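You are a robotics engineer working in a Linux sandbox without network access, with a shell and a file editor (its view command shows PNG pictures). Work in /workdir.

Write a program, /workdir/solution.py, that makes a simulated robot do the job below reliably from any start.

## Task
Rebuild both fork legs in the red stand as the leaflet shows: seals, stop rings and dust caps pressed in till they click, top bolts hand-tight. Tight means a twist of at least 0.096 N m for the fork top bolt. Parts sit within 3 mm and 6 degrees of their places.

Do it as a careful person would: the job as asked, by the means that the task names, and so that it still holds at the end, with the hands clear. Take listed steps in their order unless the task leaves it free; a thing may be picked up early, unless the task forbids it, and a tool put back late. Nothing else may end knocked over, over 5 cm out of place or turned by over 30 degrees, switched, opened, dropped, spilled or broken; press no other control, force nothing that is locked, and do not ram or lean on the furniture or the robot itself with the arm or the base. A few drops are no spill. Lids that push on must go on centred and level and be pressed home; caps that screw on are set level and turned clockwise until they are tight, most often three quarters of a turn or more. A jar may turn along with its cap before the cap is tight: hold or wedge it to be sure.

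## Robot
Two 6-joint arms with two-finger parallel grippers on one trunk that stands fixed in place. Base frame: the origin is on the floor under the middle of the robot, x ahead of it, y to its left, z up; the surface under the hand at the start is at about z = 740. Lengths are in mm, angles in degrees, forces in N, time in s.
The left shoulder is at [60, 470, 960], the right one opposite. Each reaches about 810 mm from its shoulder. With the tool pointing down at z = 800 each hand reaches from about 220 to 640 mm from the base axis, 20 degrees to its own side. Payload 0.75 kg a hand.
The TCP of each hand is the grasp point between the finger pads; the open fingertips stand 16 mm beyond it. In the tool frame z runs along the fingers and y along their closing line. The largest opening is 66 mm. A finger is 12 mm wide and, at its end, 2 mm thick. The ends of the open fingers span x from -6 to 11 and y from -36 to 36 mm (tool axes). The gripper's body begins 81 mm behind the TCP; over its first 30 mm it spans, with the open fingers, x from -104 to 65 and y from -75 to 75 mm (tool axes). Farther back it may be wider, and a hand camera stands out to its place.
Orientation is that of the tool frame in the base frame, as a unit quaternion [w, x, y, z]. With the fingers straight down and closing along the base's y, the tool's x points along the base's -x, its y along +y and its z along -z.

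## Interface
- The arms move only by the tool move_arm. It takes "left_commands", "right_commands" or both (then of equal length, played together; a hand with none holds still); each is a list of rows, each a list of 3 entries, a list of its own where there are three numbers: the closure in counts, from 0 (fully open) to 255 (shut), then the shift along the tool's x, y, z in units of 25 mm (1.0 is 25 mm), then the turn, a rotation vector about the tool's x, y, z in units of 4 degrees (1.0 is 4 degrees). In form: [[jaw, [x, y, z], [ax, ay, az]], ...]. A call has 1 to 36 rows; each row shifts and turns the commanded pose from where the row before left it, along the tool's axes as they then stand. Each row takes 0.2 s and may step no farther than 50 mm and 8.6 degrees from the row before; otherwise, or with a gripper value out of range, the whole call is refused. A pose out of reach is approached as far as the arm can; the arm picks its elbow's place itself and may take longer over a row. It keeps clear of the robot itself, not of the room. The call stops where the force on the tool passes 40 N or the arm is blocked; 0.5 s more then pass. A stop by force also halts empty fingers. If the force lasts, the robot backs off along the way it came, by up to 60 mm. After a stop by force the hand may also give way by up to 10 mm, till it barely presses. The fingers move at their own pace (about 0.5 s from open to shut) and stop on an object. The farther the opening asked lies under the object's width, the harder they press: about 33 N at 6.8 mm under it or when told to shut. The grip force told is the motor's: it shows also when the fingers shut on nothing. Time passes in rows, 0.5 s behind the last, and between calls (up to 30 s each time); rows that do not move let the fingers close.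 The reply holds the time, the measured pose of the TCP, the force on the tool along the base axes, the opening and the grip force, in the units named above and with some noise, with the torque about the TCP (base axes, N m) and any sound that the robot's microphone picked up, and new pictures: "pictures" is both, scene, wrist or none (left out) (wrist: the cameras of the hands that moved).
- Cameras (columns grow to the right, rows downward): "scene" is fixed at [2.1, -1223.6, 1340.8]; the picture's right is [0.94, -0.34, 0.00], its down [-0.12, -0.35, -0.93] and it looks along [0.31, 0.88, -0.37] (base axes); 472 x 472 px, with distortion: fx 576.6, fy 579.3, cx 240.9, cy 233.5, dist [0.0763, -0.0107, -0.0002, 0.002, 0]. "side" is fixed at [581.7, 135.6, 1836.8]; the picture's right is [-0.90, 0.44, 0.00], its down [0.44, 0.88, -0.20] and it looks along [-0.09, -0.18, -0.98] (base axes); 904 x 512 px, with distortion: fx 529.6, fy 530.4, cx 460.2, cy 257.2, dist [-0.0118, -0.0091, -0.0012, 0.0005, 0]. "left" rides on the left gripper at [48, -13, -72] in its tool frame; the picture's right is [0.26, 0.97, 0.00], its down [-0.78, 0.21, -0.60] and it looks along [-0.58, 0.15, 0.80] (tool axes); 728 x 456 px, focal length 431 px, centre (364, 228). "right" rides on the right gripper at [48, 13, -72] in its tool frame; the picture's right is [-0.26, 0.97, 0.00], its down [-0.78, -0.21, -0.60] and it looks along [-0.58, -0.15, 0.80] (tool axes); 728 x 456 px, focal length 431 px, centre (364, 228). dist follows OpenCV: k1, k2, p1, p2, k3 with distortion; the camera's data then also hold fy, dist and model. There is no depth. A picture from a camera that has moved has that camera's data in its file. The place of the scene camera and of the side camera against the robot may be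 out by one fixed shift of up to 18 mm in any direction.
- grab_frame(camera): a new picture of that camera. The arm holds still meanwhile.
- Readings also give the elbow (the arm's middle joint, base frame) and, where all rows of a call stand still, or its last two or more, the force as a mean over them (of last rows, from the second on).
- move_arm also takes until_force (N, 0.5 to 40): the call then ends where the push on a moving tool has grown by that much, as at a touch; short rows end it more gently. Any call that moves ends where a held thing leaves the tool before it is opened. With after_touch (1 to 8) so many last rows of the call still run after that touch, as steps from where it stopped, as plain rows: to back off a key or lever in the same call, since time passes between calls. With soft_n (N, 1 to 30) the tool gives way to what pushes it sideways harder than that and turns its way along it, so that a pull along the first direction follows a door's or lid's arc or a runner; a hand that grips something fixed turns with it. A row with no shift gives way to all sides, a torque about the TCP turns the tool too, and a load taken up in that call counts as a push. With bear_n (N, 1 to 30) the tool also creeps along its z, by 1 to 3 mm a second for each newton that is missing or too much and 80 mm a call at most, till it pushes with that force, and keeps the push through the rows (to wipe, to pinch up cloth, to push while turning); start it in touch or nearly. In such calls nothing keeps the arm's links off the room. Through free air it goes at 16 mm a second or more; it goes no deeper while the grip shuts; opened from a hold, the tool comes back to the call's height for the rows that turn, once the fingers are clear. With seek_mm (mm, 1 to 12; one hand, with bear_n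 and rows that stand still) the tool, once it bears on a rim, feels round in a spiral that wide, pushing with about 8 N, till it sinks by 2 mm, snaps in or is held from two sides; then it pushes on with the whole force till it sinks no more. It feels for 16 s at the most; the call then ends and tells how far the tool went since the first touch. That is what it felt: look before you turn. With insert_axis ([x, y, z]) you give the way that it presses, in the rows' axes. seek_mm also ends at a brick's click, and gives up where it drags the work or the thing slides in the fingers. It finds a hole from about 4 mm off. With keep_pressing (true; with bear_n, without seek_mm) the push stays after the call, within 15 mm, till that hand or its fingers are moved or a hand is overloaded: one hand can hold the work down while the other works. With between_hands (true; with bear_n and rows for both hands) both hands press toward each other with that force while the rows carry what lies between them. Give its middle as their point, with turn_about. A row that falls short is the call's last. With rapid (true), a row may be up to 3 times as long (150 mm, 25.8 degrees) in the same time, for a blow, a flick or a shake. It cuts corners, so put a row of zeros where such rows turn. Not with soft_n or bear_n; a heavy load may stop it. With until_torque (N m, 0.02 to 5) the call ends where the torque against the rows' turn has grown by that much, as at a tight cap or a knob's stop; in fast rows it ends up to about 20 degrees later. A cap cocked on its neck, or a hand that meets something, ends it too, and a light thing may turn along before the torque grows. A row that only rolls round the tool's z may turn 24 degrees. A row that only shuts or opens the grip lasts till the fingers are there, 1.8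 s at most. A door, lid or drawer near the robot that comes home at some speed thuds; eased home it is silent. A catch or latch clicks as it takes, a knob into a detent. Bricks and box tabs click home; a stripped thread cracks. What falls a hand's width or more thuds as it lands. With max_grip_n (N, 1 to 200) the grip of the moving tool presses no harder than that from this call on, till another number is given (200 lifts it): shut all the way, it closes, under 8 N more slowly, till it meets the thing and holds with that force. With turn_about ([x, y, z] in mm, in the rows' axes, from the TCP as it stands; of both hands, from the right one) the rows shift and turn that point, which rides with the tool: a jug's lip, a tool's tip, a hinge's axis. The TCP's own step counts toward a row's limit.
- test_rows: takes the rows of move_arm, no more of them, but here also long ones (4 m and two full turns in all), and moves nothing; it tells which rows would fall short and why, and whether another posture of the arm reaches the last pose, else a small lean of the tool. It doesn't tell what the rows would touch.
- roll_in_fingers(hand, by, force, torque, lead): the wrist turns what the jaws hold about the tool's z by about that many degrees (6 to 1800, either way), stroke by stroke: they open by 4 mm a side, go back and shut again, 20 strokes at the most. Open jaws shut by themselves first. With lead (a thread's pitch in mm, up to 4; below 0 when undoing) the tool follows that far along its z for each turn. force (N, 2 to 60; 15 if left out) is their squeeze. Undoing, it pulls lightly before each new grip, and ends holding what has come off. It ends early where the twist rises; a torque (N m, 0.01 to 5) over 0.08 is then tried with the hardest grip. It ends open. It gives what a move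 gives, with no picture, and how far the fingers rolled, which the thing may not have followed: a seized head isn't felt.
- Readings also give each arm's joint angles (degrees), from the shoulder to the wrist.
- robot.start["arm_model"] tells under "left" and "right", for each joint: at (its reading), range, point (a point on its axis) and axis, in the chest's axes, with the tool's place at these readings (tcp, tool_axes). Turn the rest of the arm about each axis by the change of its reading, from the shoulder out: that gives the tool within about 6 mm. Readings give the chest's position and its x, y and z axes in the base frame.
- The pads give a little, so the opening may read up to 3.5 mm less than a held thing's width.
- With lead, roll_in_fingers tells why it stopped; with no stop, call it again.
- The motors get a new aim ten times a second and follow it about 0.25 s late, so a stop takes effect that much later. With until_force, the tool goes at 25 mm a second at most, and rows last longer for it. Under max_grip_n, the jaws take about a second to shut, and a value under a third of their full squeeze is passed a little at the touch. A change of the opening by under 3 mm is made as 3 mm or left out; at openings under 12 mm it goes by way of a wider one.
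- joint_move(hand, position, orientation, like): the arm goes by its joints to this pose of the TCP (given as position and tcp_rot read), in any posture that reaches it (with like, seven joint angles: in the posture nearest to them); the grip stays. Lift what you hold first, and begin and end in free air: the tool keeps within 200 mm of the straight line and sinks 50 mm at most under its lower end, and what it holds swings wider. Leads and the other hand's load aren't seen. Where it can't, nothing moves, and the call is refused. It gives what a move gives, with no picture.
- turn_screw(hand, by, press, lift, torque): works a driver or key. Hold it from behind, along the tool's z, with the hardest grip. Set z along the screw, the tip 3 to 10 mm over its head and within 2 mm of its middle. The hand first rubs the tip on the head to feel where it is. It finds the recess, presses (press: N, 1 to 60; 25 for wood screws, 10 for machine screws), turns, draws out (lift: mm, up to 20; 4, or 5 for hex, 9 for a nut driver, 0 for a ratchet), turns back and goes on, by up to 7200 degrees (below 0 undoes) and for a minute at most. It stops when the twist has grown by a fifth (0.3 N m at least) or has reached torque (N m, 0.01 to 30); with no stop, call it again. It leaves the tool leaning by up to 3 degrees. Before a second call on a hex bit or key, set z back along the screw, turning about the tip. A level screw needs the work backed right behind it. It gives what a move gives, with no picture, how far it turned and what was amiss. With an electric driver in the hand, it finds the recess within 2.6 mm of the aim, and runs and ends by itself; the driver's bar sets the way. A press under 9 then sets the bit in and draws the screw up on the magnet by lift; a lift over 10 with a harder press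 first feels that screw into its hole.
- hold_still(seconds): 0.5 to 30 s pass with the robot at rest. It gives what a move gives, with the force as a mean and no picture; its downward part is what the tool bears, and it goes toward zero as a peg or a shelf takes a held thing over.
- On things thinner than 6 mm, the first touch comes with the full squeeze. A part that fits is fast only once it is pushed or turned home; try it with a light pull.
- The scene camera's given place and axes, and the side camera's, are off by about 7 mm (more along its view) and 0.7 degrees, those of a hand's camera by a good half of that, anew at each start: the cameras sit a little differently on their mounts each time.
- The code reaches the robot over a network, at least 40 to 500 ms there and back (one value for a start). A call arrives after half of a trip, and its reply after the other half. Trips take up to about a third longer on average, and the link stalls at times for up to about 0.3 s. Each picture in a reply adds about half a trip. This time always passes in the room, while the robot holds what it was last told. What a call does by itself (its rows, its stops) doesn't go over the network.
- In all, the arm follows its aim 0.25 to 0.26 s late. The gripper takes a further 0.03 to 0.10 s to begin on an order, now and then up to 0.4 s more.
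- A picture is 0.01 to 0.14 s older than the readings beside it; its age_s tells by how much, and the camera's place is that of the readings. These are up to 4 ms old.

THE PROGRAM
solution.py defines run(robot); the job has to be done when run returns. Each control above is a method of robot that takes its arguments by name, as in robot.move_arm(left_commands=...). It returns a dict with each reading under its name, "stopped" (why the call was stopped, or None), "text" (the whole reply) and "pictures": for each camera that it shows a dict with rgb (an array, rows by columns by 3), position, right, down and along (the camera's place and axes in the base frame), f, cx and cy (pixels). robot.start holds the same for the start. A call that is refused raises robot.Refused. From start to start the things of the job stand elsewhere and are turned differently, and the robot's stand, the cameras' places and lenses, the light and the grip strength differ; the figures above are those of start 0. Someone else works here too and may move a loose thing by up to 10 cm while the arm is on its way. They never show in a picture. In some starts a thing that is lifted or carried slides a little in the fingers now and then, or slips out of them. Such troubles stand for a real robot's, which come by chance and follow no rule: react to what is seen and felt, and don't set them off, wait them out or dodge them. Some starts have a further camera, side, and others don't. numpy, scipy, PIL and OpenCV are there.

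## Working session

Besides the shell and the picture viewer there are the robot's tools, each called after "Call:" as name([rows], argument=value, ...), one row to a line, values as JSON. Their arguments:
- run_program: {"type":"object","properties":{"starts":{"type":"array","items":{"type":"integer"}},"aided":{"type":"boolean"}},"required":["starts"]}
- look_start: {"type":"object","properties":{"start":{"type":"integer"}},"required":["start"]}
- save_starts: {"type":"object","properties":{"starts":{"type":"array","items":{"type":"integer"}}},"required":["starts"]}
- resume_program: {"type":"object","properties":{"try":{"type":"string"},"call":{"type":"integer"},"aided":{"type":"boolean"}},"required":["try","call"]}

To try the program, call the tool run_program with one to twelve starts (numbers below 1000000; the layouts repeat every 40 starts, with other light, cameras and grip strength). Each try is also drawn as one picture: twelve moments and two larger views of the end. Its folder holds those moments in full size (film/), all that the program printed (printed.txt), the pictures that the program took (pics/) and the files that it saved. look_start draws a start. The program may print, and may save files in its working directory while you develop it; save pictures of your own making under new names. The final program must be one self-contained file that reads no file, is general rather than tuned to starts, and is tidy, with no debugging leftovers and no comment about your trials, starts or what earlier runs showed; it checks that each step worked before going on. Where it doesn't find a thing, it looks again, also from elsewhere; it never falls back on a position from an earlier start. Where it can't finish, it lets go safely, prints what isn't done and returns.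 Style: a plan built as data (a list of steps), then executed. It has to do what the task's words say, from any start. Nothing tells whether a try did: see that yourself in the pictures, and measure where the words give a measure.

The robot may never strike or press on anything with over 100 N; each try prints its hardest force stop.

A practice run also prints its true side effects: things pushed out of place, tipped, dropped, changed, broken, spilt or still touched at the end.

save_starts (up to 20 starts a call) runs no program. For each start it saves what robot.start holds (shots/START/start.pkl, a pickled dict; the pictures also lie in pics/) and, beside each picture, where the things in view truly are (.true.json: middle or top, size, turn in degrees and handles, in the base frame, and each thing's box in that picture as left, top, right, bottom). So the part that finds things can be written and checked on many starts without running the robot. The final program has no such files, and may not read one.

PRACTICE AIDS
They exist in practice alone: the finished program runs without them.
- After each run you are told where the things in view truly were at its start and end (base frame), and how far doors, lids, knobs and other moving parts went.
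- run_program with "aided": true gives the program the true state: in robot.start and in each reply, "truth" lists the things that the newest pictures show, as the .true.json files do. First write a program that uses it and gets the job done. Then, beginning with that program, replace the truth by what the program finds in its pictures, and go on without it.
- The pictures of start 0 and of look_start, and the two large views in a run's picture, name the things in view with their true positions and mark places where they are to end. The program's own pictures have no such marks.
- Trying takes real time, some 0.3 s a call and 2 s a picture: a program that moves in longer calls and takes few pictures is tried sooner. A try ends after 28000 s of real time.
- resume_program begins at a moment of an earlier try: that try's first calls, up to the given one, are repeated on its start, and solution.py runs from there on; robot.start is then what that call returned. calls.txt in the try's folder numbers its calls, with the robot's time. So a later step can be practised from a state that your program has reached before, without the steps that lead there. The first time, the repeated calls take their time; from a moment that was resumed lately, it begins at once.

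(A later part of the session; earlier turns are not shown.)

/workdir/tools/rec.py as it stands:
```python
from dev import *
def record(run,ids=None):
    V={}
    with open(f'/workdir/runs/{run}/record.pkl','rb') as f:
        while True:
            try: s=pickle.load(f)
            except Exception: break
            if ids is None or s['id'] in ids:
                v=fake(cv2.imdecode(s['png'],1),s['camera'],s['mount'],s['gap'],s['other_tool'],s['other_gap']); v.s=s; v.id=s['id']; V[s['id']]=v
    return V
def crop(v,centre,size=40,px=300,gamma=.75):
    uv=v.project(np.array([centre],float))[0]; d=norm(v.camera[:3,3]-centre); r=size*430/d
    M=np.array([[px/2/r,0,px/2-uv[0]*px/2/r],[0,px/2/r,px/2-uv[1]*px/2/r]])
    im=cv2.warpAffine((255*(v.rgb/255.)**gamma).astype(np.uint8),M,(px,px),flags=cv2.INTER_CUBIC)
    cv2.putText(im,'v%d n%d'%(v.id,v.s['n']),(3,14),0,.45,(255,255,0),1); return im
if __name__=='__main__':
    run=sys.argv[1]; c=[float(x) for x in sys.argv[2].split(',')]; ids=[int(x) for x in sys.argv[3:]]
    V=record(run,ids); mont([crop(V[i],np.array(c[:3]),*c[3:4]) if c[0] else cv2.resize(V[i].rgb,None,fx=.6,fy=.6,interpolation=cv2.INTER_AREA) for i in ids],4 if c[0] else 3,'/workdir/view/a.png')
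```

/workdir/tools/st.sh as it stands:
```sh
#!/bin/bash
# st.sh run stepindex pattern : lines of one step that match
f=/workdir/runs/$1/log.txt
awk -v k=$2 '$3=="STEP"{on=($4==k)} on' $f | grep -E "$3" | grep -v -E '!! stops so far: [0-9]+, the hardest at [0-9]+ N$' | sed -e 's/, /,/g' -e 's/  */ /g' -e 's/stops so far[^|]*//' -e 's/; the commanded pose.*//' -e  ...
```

```bash
cd /workdir; awk '$3=="STEP"{on=($4==12)} on' runs/062_start262/log.txt | grep -E 'travel left|rise left|glide left' | head -30 | cut -c1-330; grep -n -E '^ *(1027|1028|1029|1038|1044|1050)\b' runs/062_start262/calls.txt | cut -c1-400; W=190 tools/st.sh 062_start262 12 '.' | sed -n '150,260p' | grep -v -E 'fit|spot'
```

```text
 993   2848     travel left -> None | q [-24, 49, 61, 15, 37, 53] gap 34.7/0.1 F [7, -2, -1] miss [-0.1, -0.1, 0.0, -0.6, -0.2, 0.3]
 995   2851     glide left -> None miss [0.4, 0.3, 0.3] | q [-23, 57, 53, 15, 37, 55] gap 34.7/0.2 F [-5, 3, -2]
 997   2855     glide left -> None miss [0.2, -1.8, 1.3] | q [-22, 65, 43, 14, 39, 56] gap 34.7/0.0 F [1, -1, 0]
1007   2880     rise left 45 -> None | q [-23, 66, 36, 48, 80, -2] gap 25.5/32.8 F [22, -9, -5] held [561.1, 398.3, 819.1]^[-49.3, 28.3, 7.0]
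1025   2992       travel left -> None | q [-45, 42, 32, 32, 42, 144] gap 25.5/33.2 F [5, -8, 0] held [461.9, 58.0, 1113.9]^[-0.5, -1.0, 57.3] miss [-0.7, -0.7, 2.3, 2.6, -0.8, -1.7]
1029   3003     rise left 13.60 -> None | q [-44, 41, 34, 34, 40, 141] gap 25.5/32.8 F [14, -16, 3] held [464.8, 59.0, 1116.7]^[-1.4, -0.1, 57.3]
1035   3019       travel left -> None | q [-44, 42, 31, 30, 42, 145] gap 25.5/33.3 F [16, -18, 3] held [464.2, 60.3, 1121.2]^[-0.3, 0.2, 57.3] miss [-0.0, -0.5, 0.5, 0.3, -0.3, -0.3]
1039   3029     rise left 2 -> None | q [-44, 41, 33, 31, 42, 144] gap 25.5/32.9 F [-8, 9, -13] held [462.9, 60.0, 1120.1]^[-0.0, 0.8, 57.3]
1041   3036       travel left -> None | q [-44, 42, 30, 30, 43, 145] gap 25.5/33.0 F [-3, 4, -4] held [464.9, 61.7, 1123.5]^[-0.1, 0.5, 57.3] miss [0.1, -0.1, -0.7, -0.2, 0.5, -0.0]
1045   3047     rise left 6.72 -> None | q [-44, 42, 33, 31, 41, 143] gap 25.5/33.1 F [11, -12, 0] held [465.2, 58.6, 1114.9]^[-0.2, 1.1, 57.3]
1047   3054       travel left -> None | q [-44, 43, 29, 29, 43, 146] gap 25.5/32.4 F [9, -10, 2] held [464.5, 59.8, 1122.2]^[-0.0, 0.5, 57.3] miss [0.0, 0.0, -0.8, -0.6, 0.3, 0.3]
1051   3065     rise left 3.70 -> None | q [-44, 42, 32, 31, 42, 144] gap 25.5/33.3 F [17, -17, 5] held [464.6, 60.1, 1115.8]^[0.2, 0.8, 57.3]
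1052   3067     rise left 2 -> None | q [-44, 42, 32, 30, 42, 144] gap 25.5/33.0 F [6, -5, -2] held [464.0, 58.4, 1119.3]^[-0.1, 1.0, 57.3]
1057   3096     travel left -> None | q [-18, 56, 58, -14, 24, 85] gap 25.5/32.6 F [0, 1, -4] held [564.5, 224.6, 811.3]^[0.3, 57.3, 0.1] miss [0.0, 0.5, -0.7, -0.4, 0.4, 0.6]
1059   3100     glide left -> None miss [1.1, -1.9, -0.6] | q [-18, 60, 57, -17, 21, 88] gap 25.5/33.3 F [-4, 1, -7] held [564.5, 223.6, 773.2]^[0.6, 57.3, 0.2]
1067   3118     travel left -> None | q [-45, 13, 79, 18, 49, 147] gap 66.0/0.1 F [4, -2, -1] miss [-0.1, -0.6, 0.4, 0.8, -0.7, -0.8]
1070   3132     travel left -> None | q [-30, 35, 54, -14, 95, -36] gap 66.0/0.1 F [2, -1, 0] miss [0.1, -0.3, -0.0, -0.2, -0.0, 0.1]
1073   3142     travel left -> None | q [-38, 34, 70, 40, 88, 74] gap 66.0/0.0 F [-1, 0, -1] miss [-0.1, -0.2, -0.3, -0.2, -0.2, 0.2]
1076   3159     travel left -> None | q [-29, 45, 57, -15, 29, -167] gap 66.0/0.0 F [12, -5, 1] miss [0.1, -0.0, -0.0, -0.4, -0.1, 0.2]
1078   3165     travel left -> None | q [-42, 14, 96, -29, 43, -91] gap 66.0/0.0 F [3, -3, -1] miss [0.0, -0.1, 0.1, 0.6, -0.0, -0.3]
1081   3176     travel left -> None | q [-13, 19, 94, 32, 33, 128] gap 66.0/0.1 F [4, -1, -2] miss [0.1, 0.3, -0.3, -1.2, -0.2, 0.8]
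1083   3182     travel left -> None | q [-29, -3, 111, 9, 80, 17] gap 66.0/0.1 F [7, -3, 2] miss [-0.2, -0.1, 0.0, 0.2, -0.1, -0.2]
1085   3190     travel left -> None | q [-41, 41, 52, -36, 77, -65] gap 66.0/0.1 F [-4, 4, -2] miss [-0.1, -0.2, 0.4, 0.6, 0.0, -0.2]
1088   3207     travel left -> None | q [-13, 43, 52, 21, 60, 88] gap 66.0/0.1 F [5, -2, 0] miss [0.1, 0.2, -0.2, -0.6, -0.1, 0.2]
1090   3215     travel left -> None | q [-59, 53, 72, 100, 50, 55] gap 66.0/0.1 F [-6, 11, 1] miss [0.2, -0.0, 0.3, -0.1, 0.0, 0.4]
1094   3241     travel left -> None | q [-26, 49, 50, -18, 33, -118] gap 66.0/0.0 F [-7, 4, -3] miss [-0.1, 0.0, -0.1, 0.2, 0.1, -0.0]
1098   3255     travel left -> None | q [-19, 40, 102, -92, 53, -3] gap 66.0/0.1 F [-2, 0, 0] miss [-0.1, -0.1, -0.2, 0.2, -0.2, -0.4]
1100   3261     travel left -> None | q [-27, 32, 58, -37, 51, -136] gap 66.0/0.1 F [2, -1, -2] miss [0.1, 0.1, 0.3, -0.1, -0.2, 0.3]
1102   3268     travel left -> None | q [-20, 53, 67, -84, 36, -36] gap 66.0/0.0 F [-2, 1, 0] miss [0.0, -0.3, 0.4, -0.4, -0.1, 0.2]
1104   3272     travel left -> None | q [-26, 41, 90, -139, 54, 11] gap 66.0/0.1 F [10, -5, -2] miss [-0.1, 0.2, -0.0, -0.0, 0.1, 0.1]
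1027:1027 2998.3 s move_arm
1028:1028 3000.2 s move_arm
1029:1029 3002.6 s move_arm
1038:1038 3026.8 s move_arm
1044:1044 3044.6 s move_arm
1050:1050 3062.8 s move_arm
1139  > search seal
1139  > search ring
1139  > search driver
1139  > search tube
1139  > search cap
1139  > search damper
1139  > search spring
1139  > search spacer
1139  > search bolt
1139  > make_handy left tube@[564,225.5,768]^[0,57.3,0]
1139  plan_pick left tube@[564,225.5,768]^[0,57.3,0] -> cost 36.3 gap 35 tilt 86 roll 180
1139  < make_handy -> tube@[564,225.5,768]^[0,57.3,0]
1139  > take left tube@[564,225.5,768]^[0,57.3,0]
1140  travel right gap 66/0 F [-2,1,-6] miss [-1.2,-0.5,1,1.5,-0.5,-1.2]
1140  plan_pick left tube@[564,225.5,768]^[0,57.3,0] -> cost 36.3 gap 35 tilt 86 roll 180
1141  travel left gap 35/0 F [-6,1,-1] miss [-0.1,-0.1,0.1,0.2,-0,0.1]
1143  glide left miss [0.4,-1.8,3.4] gap 35/0.1 F [-6,3,-1]
1145  glide left miss [-0.9,-0.4,1.5] gap 35/0 F [-24,10,2]
1150  settle left -> True 5 calls,miss [0.3,0.2,0.6] above -0.6
1151  set_gap left 0.00 gap 25.5 force 32.9
1152  !! stopped in row 10 (left hand): the force on the tool passed its limit at 40 N (the readings are from after the stop)
1152  > fold_in left
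1154  < fold_in gap 25.3/33.8 F [6,-3,-4] held [567,434.2,869.3]^[-47.3,26.4,18.7]
1154  rise left 45 gap 25.3/33.8 F [6,-3,-4] held [567,434.2,869.3]^[-47.3,26.4,18.7]
1155  find_in_hand left -> True held [568.9,440.1,867.1]^[-49.3,20,21.2] tip [680.8,394.6,819]
1155  < take -> True
1155  > lead_in left
1155  > bring_over left
1156  !! stopped in row 9 (left hand): the force on the tool passed its limit at 40 N (the readings are from after the stop)
1167  travel left gap 25.3/32.7 F [-13,6,-10] held [463.7,59.6,1110]^[-0.6,-1.3] miss [-0.4,-0.6,2.2,-0,-1.1,1.7]
1169  travel right gap 66/0.1 F [-3,-3,-1] miss [0.5,0.2,-0,-0.5,-0.1,0.4]
1169  < bring_over -> (left right)
1169  > gauge (left right)
1170  find_in_hand left -> True held [474.2,44.8,1115.8]^[-11.3,14.6,54.2] tip [499.8,11.7,992.8]
1170  < gauge -> True held [474.2,45,1115.8]^[-11.3,14.5,54.3] tip [499.8,12,992.7]
1170  > bring_over left
1170  > set_down left ([564,225.5,768]^[0,57.3,0])
1172  travel right gap 66/0.1 F [6,-1,7] miss [-1.1,-0.4,0.7,1.3,-0.7,-1]
1176  travel left gap 25.3/33.3 F [3,1,-5] held [572.8,228,818.1]^[-0.2,57.3,-0.1] miss [0.4,0.9,-2.1,0.1,-0,0.3]
1177  find_in_hand left -> True held [572.8,227.8,818.3]^[-0.2,57.3,-0] tip [573.3,97.8,818.4]
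1178  glide left miss [4.8,-0.7,3.7] gap 25.3/33 F [-6,2,-4] held [569.1,224.8,778]^[-0.2,57.3,-0.1]
1181  settle left -> True 3 calls,miss [0,-0.1,-0.1] above 5.9
1182  dip 6.87 point [564.6,224.9,769] gap 25.3/33 F [-8,1,-1] held [564.6,224.9,769]^[0.4,57.3,-0.4]
1183  set_gap left 37 gap 37.5 force 0.1
1185  PRINT left leg,tube in,gold end down: the tube sits in the hand so that it cannot be put in
1185  > recover
1185  > make_handy left tube@[564.1,225.4,768.2]^[-0.2,57.3,-0.1]
1185  plan_pick left tube@[564.1,225.4,768.2]^[-0.2,57.3,-0.1] -> cost 27.9 gap 35 tilt 90 roll 180
1185  < make_handy -> tube@[564.1,225.4,768.2]^[-0.2,57.3,-0.1]
1185  > take left tube@[564.1,225.4,768.2]^[-0.2,57.3,-0.1]
1185  plan_pick left tube@[564.1,225.4,768.2]^[-0.2,57.3,-0.1] -> cost 27.9 gap 35 tilt 90 roll 180
1186  travel left gap 34.5/0.1 F [5,-2,0] miss [0.2,-0.4,-0.2,0.5,-0.1,-1]
1188  glide left miss [1.9,0.9,2.6] gap 34.5/0 F [-9,4,-2]
1190  glide left miss [1.3,-1,3.5] gap 34.7/0.9 F [13,-7,-2]
1197  settle left -> True 7 calls,miss [-0.3,-0.2,-0.4] above 0.4
1198  set_gap left 0.00 gap 25.5 force 33.1
1199  !! stopped in row 11 (left hand): the force on the tool passed its limit at 40 N (the readings are from after the stop)
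1199  > fold_in left
1201  < fold_in gap 25.3/33.1 F [-22,10,-1] held [551.1,414.6,847.1]^[-46.2,30.1,15.7]
1201  rise left 45 gap 25.3/33.1 F [-22,10,-1] held [551.1,414.6,847.1]^[-46.2,30.1,15.7]
1202  find_in_hand left -> True held [554,421.8,843.8]^[-49.2,21.9,19.6] tip [665.6,372.2,799.2]
1202  < take -> True
1202  > lead_in left
1202  > bring_over left
1203  !! stopped in row 16 (left hand): the force on the tool passed its limit at 40 N (the readings are from after the stop)
1205  !! stopped in row 12 (left hand): the force on the tool passed its limit at 40 N (the readings are from after the stop)
1206  !! stopped in row 12 (left hand): the force on the tool passed its limit at 40 N (the readings are from after the stop)
1207  !! stopped in row 12 (left hand): the force on the tool passed its limit at 40 N (the readings are from after the stop)
1208  !! stopped in row 24 (left hand): the force on the tool passed its limit at 40 N (the readings are from after the stop)
1209  !! stopped in row 8 (left hand): the force on the tool passed its limit at 40 N (the readings are from after the stop)
1210  !! stopped in row 15 (left hand): the force on the tool passed its limit at 40 N (the readings are from after the stop)
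1211  !! stopped in row 8 (left hand): the force on the tool passed its limit at 40 N (the readings are from after the stop)
1211  PRINT left leg,tube in,gold end down: the left arm does not get on
1211  > recover
1211  > lead_in left
1211  > bring_over left
1212  !! stopped in row 3 (left hand): the force on the tool passed its limit at 40 N (the readings are from after the stop)
1213  !! stopped in row 32 (left hand): the force on the tool passed its limit at 40 N (the readings are from after the stop)
1214  !! stopped in row 7 (left hand): the force on the tool passed its limit at 40 N (the readings are from after the stop)
1215  !! stopped in row 20 (left hand): the force on the tool passed its limit at 40 N (the readings are from after the stop)
1216  !! stopped in row 19 (left hand): the force on the tool passed its limit at 40 N (the readings are from after the stop)
1217  !! stopped in row 12 (left hand): the force on the tool passed its limit at 40 N (the readings are from after the stop)
1218  !! stopped in row 9 (left hand): the force on the tool passed its limit at 40 N (the readings are from after the stop)
1219  !! stopped in row 5 (left hand): the force on the tool passed its limit at 40 N (the readings are from after the stop)
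1219  PRINT left leg,tube in,gold end down: the left arm does not get on
1219  > recover
1219  > lead_in left
1219  > bring_over left
1221  !! stopped in row 12 (left hand): the force on the tool passed its limit at 40 N (the readings are from after the stop)
1222  !! stopped in row 15 (left hand): the force on the tool passed its limit at 40 N (the readings are from after the stop)
1223  !! stopped in row 12 (left hand): the force on the tool passed its limit at 40 N (the readings are from after the stop)
1228  travel left gap 25.3/33.5 F [18,-10,3] held [467.1,58.8,1118.1]^[-0.8,-0.2] miss [-0,0.6,-0.9,0,-0,0.6]
1230  travel right gap 66/0.1 F [-3,-3,-2] miss [0.3,0.2,-0.1,-0.4,0.1,0.1]
```

```bash
cd /workdir; W=200 tools/st.sh 062_start264 9 '.' | tail -42; W=200 tools/st.sh 062_start264 10 '.' | head -90
```

```text
747  fit (v233) leg moved [-0.1,1,1.3] turn 0 share 0.79 192
747  fit (v232 v233) washer moved [-0,0.1,-0.5] turn 1.7 share 0.86 147
747  find_in_hand right -> True held [462.9,-61.3,987.3]^[-1.5,0.5] tip [462.9,-61.3,986.5]
747  < gauge -> True held [462.9,-61.2,987.2]^[-1.1,0.7] tip [462.9,-61.3,986.4]
748  glide right miss [-1.3,0.7,0.4] gap 35.7/12 F [1,3,2] held [463.7,-59.3,970.2]^[0,-0.1]
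748  > gauge (right left)
749  fit (v234 v235) washer moved [0,0,-0.1] turn 0.7 share 0.85 134
749  find_in_hand right -> True held [463.7,-59.3,970.3]^[0.1,0.6] tip [463.7,-59.3,969.5]
749  < gauge -> True held [463.7,-59.4,970.3]^[0.5,0.8] tip [463.7,-59.4,969.5]
749  > centre (right left) [0,0,0]
753  settle right -> True 4 calls,miss [-0.1,-0.3,-0] above 7.9
753  > gauge (right left)
754  fit (v236 v237) washer moved [0.1,0,0.2] turn 2 share 0.92 136
754  find_in_hand right -> True held [465.2,-59.7,972.2]^[1.9,1.6] tip [465.1,-59.7,971.4]
754  < gauge -> True held [465.1,-59.3,972.4]^[1.4,1.3] tip [465.1,-59.3,971.6]
754  < centre -> True
754  > enter (right left) 0.00
755  dip 8.51 point [465.4,-58.6,962.6] gap 35.7/12.3 F [6,6,0] held [465.4,-58.6,963.4]^[1.9,1.6]
755  > gauge (right left)
756  fit (v238 v239) washer moved [-0,-0,0.2] turn 0.8 share 0.94 128
756  find_in_hand right -> True held [465.4,-59,963.4]^[2.4,2.2] tip [465.4,-59,962.6]
756  < gauge -> True held [465.5,-59,963.2]^[2.8,2.4] tip [465.4,-59.1,962.4]
756  < enter -> True
756  > lower right
756  < lower -> True
756  < lead_in -> True
757  set_gap right 47 gap 46.4 force 0
758  > trace right
758  > inspect right washer@[465.5,-59,963.2]^[2.8,2.4]
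759  travel right gap 65.7/0.1 F [4,4,0] miss [-0.1,0.1,-0.3,0.2,-0.1,-0.1]
760  fit (v240) leg moved [0.2,-1.9,0.2] turn 0 share 0.77 152
760  fit (v241) leg moved [-0,-0,-0] turn 0 share 0.80 195
760  fit (v240 v241) washer moved [-1.1,-3.3,1.5] turn 15.7 share 0.51 92
760  refit (v240 v241) washer -> (washer@[464.4,-62.4,956.8]^[-17.4,-15.2,52.4] 0.42)
760  fit (v240 v241) washer moved [-0.4,2.5,-6.2] turn 6.8 share 0.67 85
760  refit (v240 v241) washer -> (washer@[465.1,-56.5,949]^[1.3,-6.7,56.9] 0.62)
760  fit (v240 v241) washer moved [0.3,0.6,-3.9] turn 11.4 share 0.71 94
760  refit (v240 v241) washer -> (washer@[465.8,-58.4,951.4]^[14.5,-11.3,54.3] 0.61)
760  best_fit (v240 v241) washer -> (washer@[465.1,-56.5,949]^[1.3,-6.7,56.9] 0.62)
760  < inspect -> True
760  DONE 9 right washer
760  CHECKPOINT 10 call 760 real 3186 cpu 199
760  STEP 10 right seal
760  > make_handy right seal@[287,-222.8,753.4]^[-30.1,0.2,48.8]
760  plan_pick right seal@[287,-222.8,753.4]^[-30.1,0.2,48.8] -> cost 0 gap 53 tilt 46 roll 180
760  < make_handy -> seal@[287,-222.8,753.4]^[-30.1,0.2,48.8]
760  > take right seal@[287,-222.8,753.4]^[-30.1,0.2,48.8]
761  travel left gap 65.9/0 F [5,0,8] miss [1.1,0,-0.3,-1.1,0.2,0.7]
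761  plan_pick right seal@[287,-222.8,753.4]^[-30.1,0.2,48.8] -> cost 0 gap 53 tilt 46 roll 180
763  travel right gap 52.7/0 F [-2,1,-2] miss [0.1,-0,0.3,0.4,-0.4,-0.2]
764  fit (v242) seal moved [-1.6,0.6,-2.5] turn 7 share 0.85 180
764  refit (v242) seal -> (seal@[285.3,-222.2,750.9]^[-23.9,-0.6,52.1] 0.70)
764  plan_pick right seal@[285.3,-222.2,750.9]^[-23.9,-0.6,52.1] -> cost 0 gap 53 tilt 46 roll 180
765  travel right gap 52.7/0 F [-7,-4,-2] miss [0.1,0.1,-0.1,-0.2,0.1,-0.1]
766  fit (v243) seal moved [-0,0.1,-0.6] turn 0.9 share 0.92 194
766  refit (v243) seal -> (seal@[285.3,-222.1,750.3]^[-23.2,-0.3,52.4] 0.76)
767  glide right miss [1.1,0.6,0.5] gap 52.7/0.1 F [0,-1,0]
768  fit (v244) seal moved [-0,-0.3,0.8] turn 0.6 share 0.92 193
768  refit (v244) seal -> (seal@[285.3,-222.5,751.1]^[-23.7,-0.2,52.2] 0.77)
769  glide right miss [0.1,0.3,-0.9] gap 52.7/0 F [-1,0,-3]
773  settle right -> True 4 calls,miss [0.4,0.2,-0.1] above 0.1
774  set_gap right 38.50 gap 38.6 force 0.1
775  set_gap right 32 gap 31.9 force 1.3
776  glide right miss [-0.1,0.8,0.5] gap 31.9/1.6 F [8,5,0] held [285.7,-222.1,796.9]^[-23.7,-0.4,52.1]
776  rise right 45 gap 31.9/1.6 F [8,5,0] held [285.7,-222.1,796.9]^[-23.7,-0.4,52.1]
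777  fit (v245) seal moved [-0.4,0.1,-0.3] turn 0.5 share 0.87 173
777  find_in_hand right -> True held [285,-222,796.4]^[-23.6,0.1,52.2] tip [287.1,-222.1,791.9]
777  < take -> True
777  > lead_in right
777  > bring_over right
779  travel right gap 31.9/1.3 F [0,-1,-2] held [464.4,-60.5,992.9]^[-0,0.2] miss [0.1,-0.1,0.1,-0.2,0.2,0.2]
780  travel left gap 65.9/0 F [-1,1,-4] miss [-0.4,0.2,-0,0.4,-0.6,-0]
780  < bring_over -> (right left)
780  > gauge (right left)
781  fit (v246) leg moved [-0.9,0.1,0.2] turn 0 share 0.82 112
781  fit (v247) leg moved [0.1,1,1.8] turn 0 share 0.78 191
781  fit (v246 v247) seal moved [-0.2,-0.1,0.7] turn 1.3 share 0.77 219
781  find_in_hand right -> True held [465.2,-60.9,994.3]^[1.2,0.6] tip [465.1,-61,989.3]
781  < gauge -> True held [465.3,-61,994.3]^[0.8,0.7] tip [465.2,-61,989.3]
782  glide right miss [-1.2,0.3,-2.2] gap 31.9/1.3 F [0,-1,-3] held [463.7,-59.7,971.7]^[0.3,0.1]
782  > gauge (right left)
783  fit (v248 v249) seal moved [-0.1,-0.1,0.3] turn 0.4 share 0.81 198
783  find_in_hand right -> True held [463.5,-59.6,971.6]^[0.3,-0.2] tip [463.5,-59.6,966.6]
783  < gauge -> True held [463.4,-59.8,971.8]^[0.2,-0.2] tip [463.3,-59.8,966.8]
783  > centre (right left) [0,0,0]
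784  settle right -> True 1 calls,miss [0.1,0.1,-0.1] above 7.4
784  > gauge (right left)
785  fit (v250 v251) seal moved [-0,0,-0] turn 0.8 share 0.80 196
785  find_in_hand right -> True held [465,-60,973.3]^[0.5,0.1] tip [464.9,-60,968.3]
785  < gauge -> True held [464.8,-60.1,973.7]^[-0.1,0.1] tip [464.8,-60.1,968.7]
785  < centre -> True
785  > enter (right left) 0.00
786  dip 12.90 point [465.8,-60.5,957.6] gap 32.1/1.6 F [-2,-1,0] held [465.8,-60.4,962.6]^[0.5,1.1]
787  dip 3.29 point [465.8,-60.4,956.1] gap 31.9/0.3 F [3,5,1] held [465.9,-60.3,961.1]^[0.7,1.2]
787  > gauge (right left)
788  fit (v252 v253) seal moved [-0.1,0.1,0.9] turn 6 share 0.88 174
788  find_in_hand right -> True held [466.1,-60.2,961.4]^[-4.2,-2.3] tip [466.5,-60,956.4]
788  < gauge -> True held [465.7,-60.2,961.3]^[-4.4,-2.6] tip [466.1,-60,956.3]
788  < enter -> True
788  > lower right
788  < lower -> True
788  < lead_in -> True
789  set_gap right 48 gap 48.1 force 0.1
790  > trace right
790  > inspect right seal@[465.7,-60.2,961.3]^[-4.4,-2.6]
791  travel right gap 65.9/0 F [2,2,-1] miss [-0,0.1,-0.5,-0.2,0.1,0.1]
792  fit (v254) leg moved [-0.2,-0.3,0.1] turn 0 share 0.72 142
792  fit (v255) leg moved [-0.2,0.1,-0.3] turn 0 share 0.76 186
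792  fit (v254 v255) seal moved [0.3,1.6,-0.5] turn 3.1 share 0.49 124
792  refit (v254 v255) seal -> (seal@[466.1,-58.7,952.8]^[17.8,19,51.1] 0.64)
792  fit (v254 v255) seal moved [0,-0.8,-0.4] turn 1.8 share 0.45 127
792  refit (v254 v255) seal -> (seal@[465.8,-61.1,956.9]^[18.5,20.4,50.2] 0.59)
792  fit (v254 v255) seal moved [-1.9,0,-1] turn 9.8 share 0.43 140
792  refit (v254 v255) seal -> (seal@[463.9,-60.2,960.3]^[18,29,46] 0.56)
792  best_fit (v254 v255) seal -> (seal@[466.1,-58.7,952.8]^[17.8,19,51.1] 0.64)
792  > tamp right seal@[466.1,-58.7,952.8]^[17.8,19,51.1]
793  travel left gap 65.9/0.1 F [1,1,1] miss [0.7,-0.1,0.5,-0.9,-0.3,0.5]
794  travel right gap 21.8/0 F [7,9,0] miss [-0,0.1,-0.1,-0.1,0.1,-0.1]
795  fit (v256) leg moved [0.6,0.3,-0.4] turn 0 share 0.77 82
796  glide right miss [-0.8,-0.9,0.6] gap 21.8/0.1 F [-4,-8,-3]
797  settle right -> True 1 calls,miss [0,-0.2,-0.4] above 14.4
798  dip 4.00 point [464.6,-60,970.4] gap 21.8/0.2 F [-5,-8,-2]
799  dip 4.00 point [465.3,-59,967] gap 22.1/0.5 F [1,2,-1]
800  dip 4.58 point [464.9,-58.6,966.3] gap 22.1/0.4 F [-4,-6,0]
801  dip 7.88 point [465,-57.9,964.6] gap 22.1/0.6 F [0,2,2]
802  glide right miss [-0.6,0.1,-0.2] gap 21.8/0.1 F [1,2,-1]
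802  < tamp -> True
802  > inspect right seal@[466.1,-58.7,952.8]^[17.8,19,51.1]
803  travel right gap 65.9/0.1 F [0,2,0] miss [0,-0,0.2,-0.1,-0,0.4]
804  fit (v257) leg moved [-0.5,-0.1,0.2] turn 0 share 0.69 155
804  fit (v257) seal moved [-0,-1.1,4.8] turn 11 share 0.48 87
804  refit (v257) seal -> (seal@[466.1,-59.7,957.6]^[18.9,-2.5,54] 0.61)
```

```bash
cd /workdir; for r in runs/062_*; do for k in 0 9; do echo -n "$(basename $r) $k: "; W=200 tools/st.sh $(basename $r) $k 'best_fit.*washer|refit.*washer|< inspect|tamp' | tail -3 | tr '\n' '|' | cut -c1-330; echo; done; done; cd tools; OMP_NUM_THREADS=1 timeout 100 python3 rec.py 062_start264 465,-60,950,70 240 241 254 255 257
```

```text
062_start243 0: 94  best_fit (v42 v43) washer -> (washer@[466,63.5,954]^[-11.2,-22.4,51.5] 0.34)|94  refit (v42) washer -> (washer@[464.2,60,939.3]^[-0.9,0.8] 0.72)|94  < inspect -> True|

062_start243 9: 667  best_fit (v233 v234) washer -> (washer@[464.9,-63.2,954.7]^[6,22,52.6] 0.38)|667  refit (v233) washer -> (washer@[465.7,-59.3,939.6]^[1,1.2] 0.76)|667  < inspect -> True|

062_start245 0: 97  best_fit (v43 v44) washer -> (washer@[466.5,64,955.1]^[-19.3,-6.6,53.6] 0.35)|97  refit (v43) washer -> (washer@[465.5,59.8,939.6]^[1.4,-0] 0.67)|97  < inspect -> True|

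062_start245 9: 631  best_fit (v218 v219) washer -> (washer@[466.2,-63.3,954.2]^[-5.7,23.3,52] 0.41)|631  refit (v218) washer -> (washer@[464.6,-59.7,940.1]^[-0.3,0.3] 0.76)|631  < inspect -> True|

062_start247 0: 87  best_fit (v40 v41) washer -> (washer@[468.8,-61.1,954]^[-24.2,10.7,50.8] 0.29)|87  refit (v40) washer -> (washer@[464.6,-59.4,939.1]^[-0.6,0] 0.60)|87  < inspect -> True|

062_start247 9: 639  best_fit (v231 v232) washer -> (washer@[467.2,63.5,953.7]^[-5.8,-25.2,51.1] 0.35)|639  refit (v231) washer -> (washer@[465.1,59.5,939.6]^[1.2,-1] 0.68)|639  < inspect -> True|

062_start249 0: 85  best_fit (v41 v42) washer -> (washer@[467.8,-63.3,953.8]^[-3.8,24.9,51.5] 0.35)|85  refit (v41) washer -> (washer@[465,-59.9,939.8]^[0.3,-0.7] 0.64)|85  < inspect -> True|

062_start249 9: 594  best_fit (v215 v216) washer -> (washer@[463.4,65.7,954.7]^[2.1,-15.6,55.1] 0.44)|594  refit (v215) washer -> (washer@[464.4,59.6,939.4]^[-0.4,-0.1] 0.70)|594  < inspect -> True|

062_start256 0: 86  best_fit (v40 v41) washer -> (washer@[465.1,-63.3,954.7]^[6.4,22,52.5] 0.41)|86  refit (v40) washer -> (washer@[465.4,-59.7,939.6]^[0.4,-0.1] 0.72)|86  < inspect -> True|

062_start256 9: 692  best_fit (v222 v223) washer -> (washer@[465.9,63.6,954.9]^[-20.1,-10.4,52.7] 0.34)|692  refit (v222) washer -> (washer@[465.4,59.3,939.8]^[0.6,-0.5] 0.67)|692  < inspect -> True|

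062_start257 0: 121  best_fit (v51 v52) washer -> (washer@[466.5,-63.4,953.3]^[-14.1,21.9,51] 0.36)|121  refit (v51) washer -> (washer@[464.5,-59.8,939.5]^[-0.2,-0.5] 0.68)|121  < inspect -> True|

062_start257 9: 715  best_fit (v257 v258) washer -> (washer@[462.7,59.4,951.2]^[19.8,17.5,50.9] 0.42)|715  refit (v257) washer -> (washer@[464.9,59.5,939.7]^[-0.8,-1.7] 0.73)|715  < inspect -> True|

062_start261 0: 97  best_fit (v43 v44) washer -> (washer@[468,-60.7,954.6]^[-19.8,10.5,52.7] 0.32)|97  refit (v43) washer -> (washer@[464.8,-58.8,939.4]^[-0.7,1.1] 0.65)|97  < inspect -> True|

062_start261 9: 670  best_fit (v220 v221) washer -> (washer@[465.7,62,951.6]^[-2.2,-23.3,52.3] 0.38)|670  refit (v220) washer -> (washer@[465.5,59.4,939.6]^[1,-1] 0.70)|670  < inspect -> True|

062_start262 0: 97  best_fit (v41 v42) washer -> (washer@[464.9,-64.2,953.8]^[2.6,29.6,49] 0.34)|97  refit (v41) washer -> (washer@[464.9,-59.4,939.6]^[-0,0.5] 0.75)|97  < inspect -> True|

062_start262 9: 796  best_fit (v268 v269) washer -> (washer@[465.4,63.1,954.8]^[2.6,-22.1,52.8] 0.36)|796  refit (v268) washer -> (washer@[465.7,59.5,939.4]^[1.4,-0.1] 0.78)|796  < inspect -> True|

062_start263 0: 98  best_fit (v43 v44) washer -> (washer@[467.1,61.5,956]^[-12.3,-13,54.4] 0.35)|98  refit (v43) washer -> (washer@[464.1,60.2,939.4]^[0.2,1.4] 0.70)|98  < inspect -> True|

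062_start263 9: 697  best_fit (v239 v240) washer -> (washer@[463.8,-61.2,949.5]^[28.5,-2.4,49.7] 0.41)|697  refit (v239) washer -> (washer@[465.3,-59.3,939.4]^[1.2,0.5] 0.74)|697  < inspect -> True|

062_start264 0: 98  best_fit (v43 v44) washer -> (washer@[464,63.5,953.7]^[4.6,-24.9,51.4] 0.40)|98  refit (v43) washer -> (washer@[464.8,59.2,939.7]^[0.4,-1] 0.67)|98  < inspect -> True|

062_start264 9: 760  refit (v240 v241) washer -> (washer@[465.8,-58.4,951.4]^[14.5,-11.3,54.3] 0.61)|760  best_fit (v240 v241) washer -> (washer@[465.1,-56.5,949]^[1.3,-6.7,56.9] 0.62)|760  < inspect -> True|

062_start269 0: 90  best_fit (v41 v42) washer -> (washer@[463.3,-62.2,954.8]^[-14.3,20,51.8] 0.34)|90  refit (v41) washer -> (washer@[465.2,-59.6,939.5]^[0.5,-0.4] 0.75)|90  < inspect -> True|

062_start269 9: 712  best_fit (v229 v230) washer -> (washer@[464.5,63.3,955.1]^[7.6,-21.5,52.6] 0.34)|712  refit (v229) washer -> (washer@[465.4,59.7,939.7]^[1.2,-0.4] 0.78)|712  < inspect -> True|

062_start277 0: 92  best_fit (v44 v45) washer -> (washer@[467.8,-64,953.4]^[-5.8,24.3,51.6] 0.35)|92  refit (v44) washer -> (washer@[464.5,-59.7,939.5]^[-0.5,-0.4] 0.68)|92  < inspect -> True|

062_start277 9: 645  best_fit (v238 v239) washer -> (washer@[466.9,63.8,953.8]^[-3.5,-26,50.9] 0.34)|645  refit (v238) washer -> (washer@[465.2,59.7,940]^[0.6,-0.6] 0.67)|645  < inspect -> True|
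```

```bash
cd /workdir; W=200 tools/st.sh 062_start264 10 'PRINT|dip|push|enter|tamp|best_fit|lead_in|settle' | sed -n '14,110p'; grep -n '"leg"\|"washer"\|"seal"\|"driver"\|"ring"' src/15_shapes.py src/20_world.py | cut -c1-260
```

```text
800  dip 4.58 point [464.9,-58.6,966.3] gap 22.1/0.4 F [-4,-6,0]
801  dip 7.88 point [465,-57.9,964.6] gap 22.1/0.6 F [0,2,2]
802  < tamp -> True
804  best_fit (v257) seal -> (seal@[466.1,-59.7,957.6]^[18.9,-2.5,54] 0.61)
816  settle right -> True 5 calls,miss [-0.1,0.5,0.4] above -0.4
819  > lead_in right
828  settle right -> True 3 calls,miss [-0.1,-0.3,-0] above 8.7
829  > enter (right left) 0.00
830  dip 14.09 point [465.8,-59.4,966.8] gap 34.4/33.1 F [-4,-4,1] held [466.1,-59.3,996.8]^[0.5,0.1]
831  dip 4 point [465.5,-59.2,966.8] gap 34.4/32.8 F [-8,-5,-4] held [465.8,-59.2,996.8]^[0.6,0]
833  push [9,9,8] z966.2 [3,3,2] z966.3
835  push [14,12,12] z965.2 [9,6,4] z965
836  < enter -> False
842  settle right -> True 2 calls,miss [0,-0.4,-0] above 9.5
843  > enter (right left) 0.20
844  dip 14.89 point [465.7,-59,965.2] gap 34.4/33 F [-2,-2,1] held [465.9,-59.1,995.2]^[0.5,-0.3]
845  dip 4 point [465.2,-58.7,964.9] gap 34.4/33.6 F [-7,-5,-4] held [465.5,-58.8,994.9]^[0.5,-0.2]
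847  push [12,11,10] z964.5 [-1,-1,0] z964.5
849  push [8,8,10] z963.6 [-8,-5,-3] z964.2
850  < enter -> False
855  settle right -> True 1 calls,miss [-0.1,0,-0] above 6.6
856  > enter (right left) 0.40
857  dip 12.18 point [465.6,-58.8,964.7] gap 34.4/33.1 F [-1,-1,1] held [465.7,-58.6,994.7]^[0.2,0.3]
858  dip 4 point [465.6,-58.7,964.6] gap 34.4/33.6 F [2,2,1] held [465.7,-58.5,994.6]^[0.2,0.3]
860  push [10,12,8] z964.1 [9,8,3] z964
862  push [10,11,11] z962.9 [-6,-4,-2] z963.4
863  < enter -> False
870  settle right -> True 1 calls,miss [0,0.5,-0.1] above 6.5
871  dip 7.47 point [337.2,-1.1,779] gap 34.4/32.9 F [0,-1,-2] held [337.2,-1.1,779]^[0.2,0.9]
874  < lead_in -> False
874  PRINT right leg,oil seal pressed till it clicks: the seal does not click
878  best_fit (v288) seal -> (seal@[464.3,-61.3,958.1]^[27.4,0.3,50.3] 0.61)
878  > tamp right seal@[464.3,-61.3,958.1]^[27.4,0.3,50.3]
882  settle right -> True 1 calls,miss [0.1,0.3,-0.6] above 19.4
883  dip 4.00 point [464.3,-60.5,976] gap 21.8/0 F [-3,-7,-2]
884  dip 4.00 point [464.8,-60,972.3] gap 21.8/0.1 F [2,0,-2]
885  dip 4.30 point [465.1,-59.8,965.5] gap 21.8/0.1 F [-1,-3,-2]
886  dip 4.00 point [465,-59.5,964.4] gap 22.1/0.5 F [-2,-3,0]
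887  dip 6.91 point [465.1,-59.2,964.1] gap 22.1/0.1 F [-2,-4,2]
888  < tamp -> True
890  best_fit (v290) seal -> (seal@[467.6,-60,951.8]^[23,1.8,52.5] 0.61)
895  settle right -> True 0 calls,miss [-0.3,0.7,-0.6] above 0.6
898  > lead_in right
904  settle right -> True 0 calls,miss [0.3,-0,-0] above 9
905  > enter (right left) 0.00
906  dip 14.69 point [465.2,-58.9,964.9] gap 34.4/33.2 F [-3,-4,0] held [465.6,-58.8,994.9]^[0.7,0.1]
907  dip 4 point [465.4,-57.7,964.1] gap 34.4/32.9 F [4,8,3] held [465.8,-57.6,994.1]^[0.9,0]
909  push [6,5,3] z963.4 [3,3,0] z963.1
911  push [16,15,14] z962.5 [3,3,1] z963.4
912  < enter -> False
922  settle right -> True 6 calls,miss [-0.5,0.2,-0] above 10.3
923  > enter (right left) 0.20
924  dip 15.81 point [465.3,-57.9,963.9] gap 34.4/33.2 F [0,0,1] held [465.7,-57.8,993.9]^[0.7,0.1]
925  dip 4 point [465.1,-57.5,964.1] gap 34.4/33.1 F [-5,-6,-4] held [465.5,-57.5,994.1]^[0.7,0]
927  push [13,14,12] z963.5 [9,10,7] z963.7
929  push [5,5,10] z963.4 [-1,-1,-2] z963.4
930  < enter -> False
936  settle right -> True 2 calls,miss [0.1,-0.4,-0] above 7.5
937  > enter (right left) 0.40
938  dip 13.08 point [465.2,-58.7,964.5] gap 34.4/33.7 F [-3,-3,-1] held [465.7,-58.6,994.5]^[1,0.1]
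939  dip 4 point [465.1,-58.2,964.4] gap 34.4/33.2 F [4,4,2] held [465.6,-58.2,994.4]^[0.9,0]
941  push [-2,0,2] z964.1 [3,3,1] z963.9
943  push [8,7,9] z963.2 [-10,-10,-4] z963.9
944  < enter -> False
950  settle right -> True 1 calls,miss [0.4,0.4,-0.1] above 6.6
951  dip 7.56 point [337.1,-0.8,779.4] gap 34.4/33.1 F [-2,-4,0] held [337.1,-0.8,779.4]^[0.3,0.7]
954  < lead_in -> False
954  PRINT right leg,oil seal pressed till it clicks: the seal does not click
958  best_fit (v320) seal -> (seal@[465.2,-61.2,956]^[26.5,1.9,50.8] 0.60)
958  > tamp right seal@[465.2,-61.2,956]^[26.5,1.9,50.8]
962  settle right -> True 1 calls,miss [0.2,-0.4,-0.4] above 14.4
963  dip 4.00 point [464.9,-59.4,970.6] gap 21.4/0 F [5,6,-2]
964  dip 4.00 point [464.7,-59.4,964.9] gap 21.4/0 F [0,-2,-3]
965  dip 4.00 point [464.8,-58.6,963] gap 21.6/0.9 F [2,3,0]
966  dip 6.14 point [465.1,-58.2,962.5] gap 21.6/1 F [0,2,1]
967  < tamp -> True
969  best_fit (v322) seal -> (seal@[467.7,-60.1,951.7]^[22.7,2.3,52.6] 0.60)
978  settle right -> True 4 calls,miss [-0.1,0.1,-0.3] above 0.3
981  > lead_in right
994  settle right -> False 6 calls,miss [0.2,0.6,-0] above 6.4
995  > enter (right left) 0.00
996  dip 12.08 point [465.3,-59.1,965.2] gap 34.6/33.4 F [-6,-4,-2] held [465.5,-59.3,995.2]^[0.4,-0.3]
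997  dip 4 point [465.2,-59,965] gap 34.6/32.7 F [4,3,0] held [465.4,-59.1,995]^[0.4,-0.2]
999  push [10,8,6] z964.7 [-7,-4,-4] z964.8
1001  push [7,7,9] z963.2 [-1,-1,-2] z963.6
1002  < enter -> False
1007  settle right -> True 1 calls,miss [-0.1,-0.4,-0] above 9
1008  > enter (right left) 0.20
1009  dip 14.55 point [465.6,-59.1,964.7] gap 34.6/32.8 F [5,4,4] held [465.7,-59,994.7]^[0.3,0.1]
1010  dip 4 point [465.2,-59,964.4] gap 34.6/33.8 F [3,2,0] held [465.5,-58.9,994.4]^[0.4,0.1]
1012  push [4,2,2] z964 [-8,-5,-5] z965.1
1014  push [16,15,13] z963.9 [4,2,2] z964
1015  < enter -> False
1022  settle right -> True 3 calls,miss [-0.3,0.4,-0] above 7.8
1023  > enter (right left) 0.40
1024  dip 13.65 point [465.3,-58.3,964.6] gap 34.6/32.8 F [-6,-4,-3] held [465.6,-58.3,994.6]^[0.5,0.1]
1025  dip 4 point [465.2,-58.4,964.7] gap 34.6/33 F [0,1,-1] held [465.5,-58.4,994.7]^[0.6,0.1]
src/15_shapes.py:82:    "leg": Shape((13.3, 900, 0), (19, 900, 0), (19, 918, 0), (24, 935, 1), (24, 960.2, 1), (23.3, 961, 0),
src/15_shapes.py:87:    "driver": Shape((0, -30, 0), (17.7, -30, 1), (17.7, 18, 0), (21, 18, 1), (21, 28.5, 1), (19.25, 30, 1), (0, 30, 0)),
src/15_shapes.py:88:    "washer": Shape((13.9, -0.8, 0), (18, -0.8, 0), (18, 0.8, 1), (13.9, 0.8, 1)),
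src/15_shapes.py:89:    "seal": Shape((13.4, -5, 1), (18.5, -5, 1), (18.5, 5, 1), (14.45, 5, 1), (13.4, 3, 0)),
src/15_shapes.py:90:    "ring": Shape((16.9, -0.6, 0), (17.95, -0.6, 0), (17.95, 0, 1), (16.9, 0, 1)),
src/20_world.py:6:HOLDERS = {"washer": (327, 135, 763.6), "ring": (327, 270, 763.6), "damper": (394, 180, 761), "spring": (504, 200, 764),
src/20_world.py:26:    return frame(np.multiply(HOLDERS[kind], [1, SIDE[hand], 1]), about(0, 0 if kind in ("washer", "ring") else -90 * SIDE[hand]))
src/20_world.py:52:        self.homes = [Part("driver", frame(DRIVER_HOME))]
src/20_world.py:54:        self.columns = {(hand, "leg"): (LEG[hand], 24, RIM) for hand in HANDS}
src/20_world.py:56:                             for hand in HANDS for kind in ("washer", "ring")})
```

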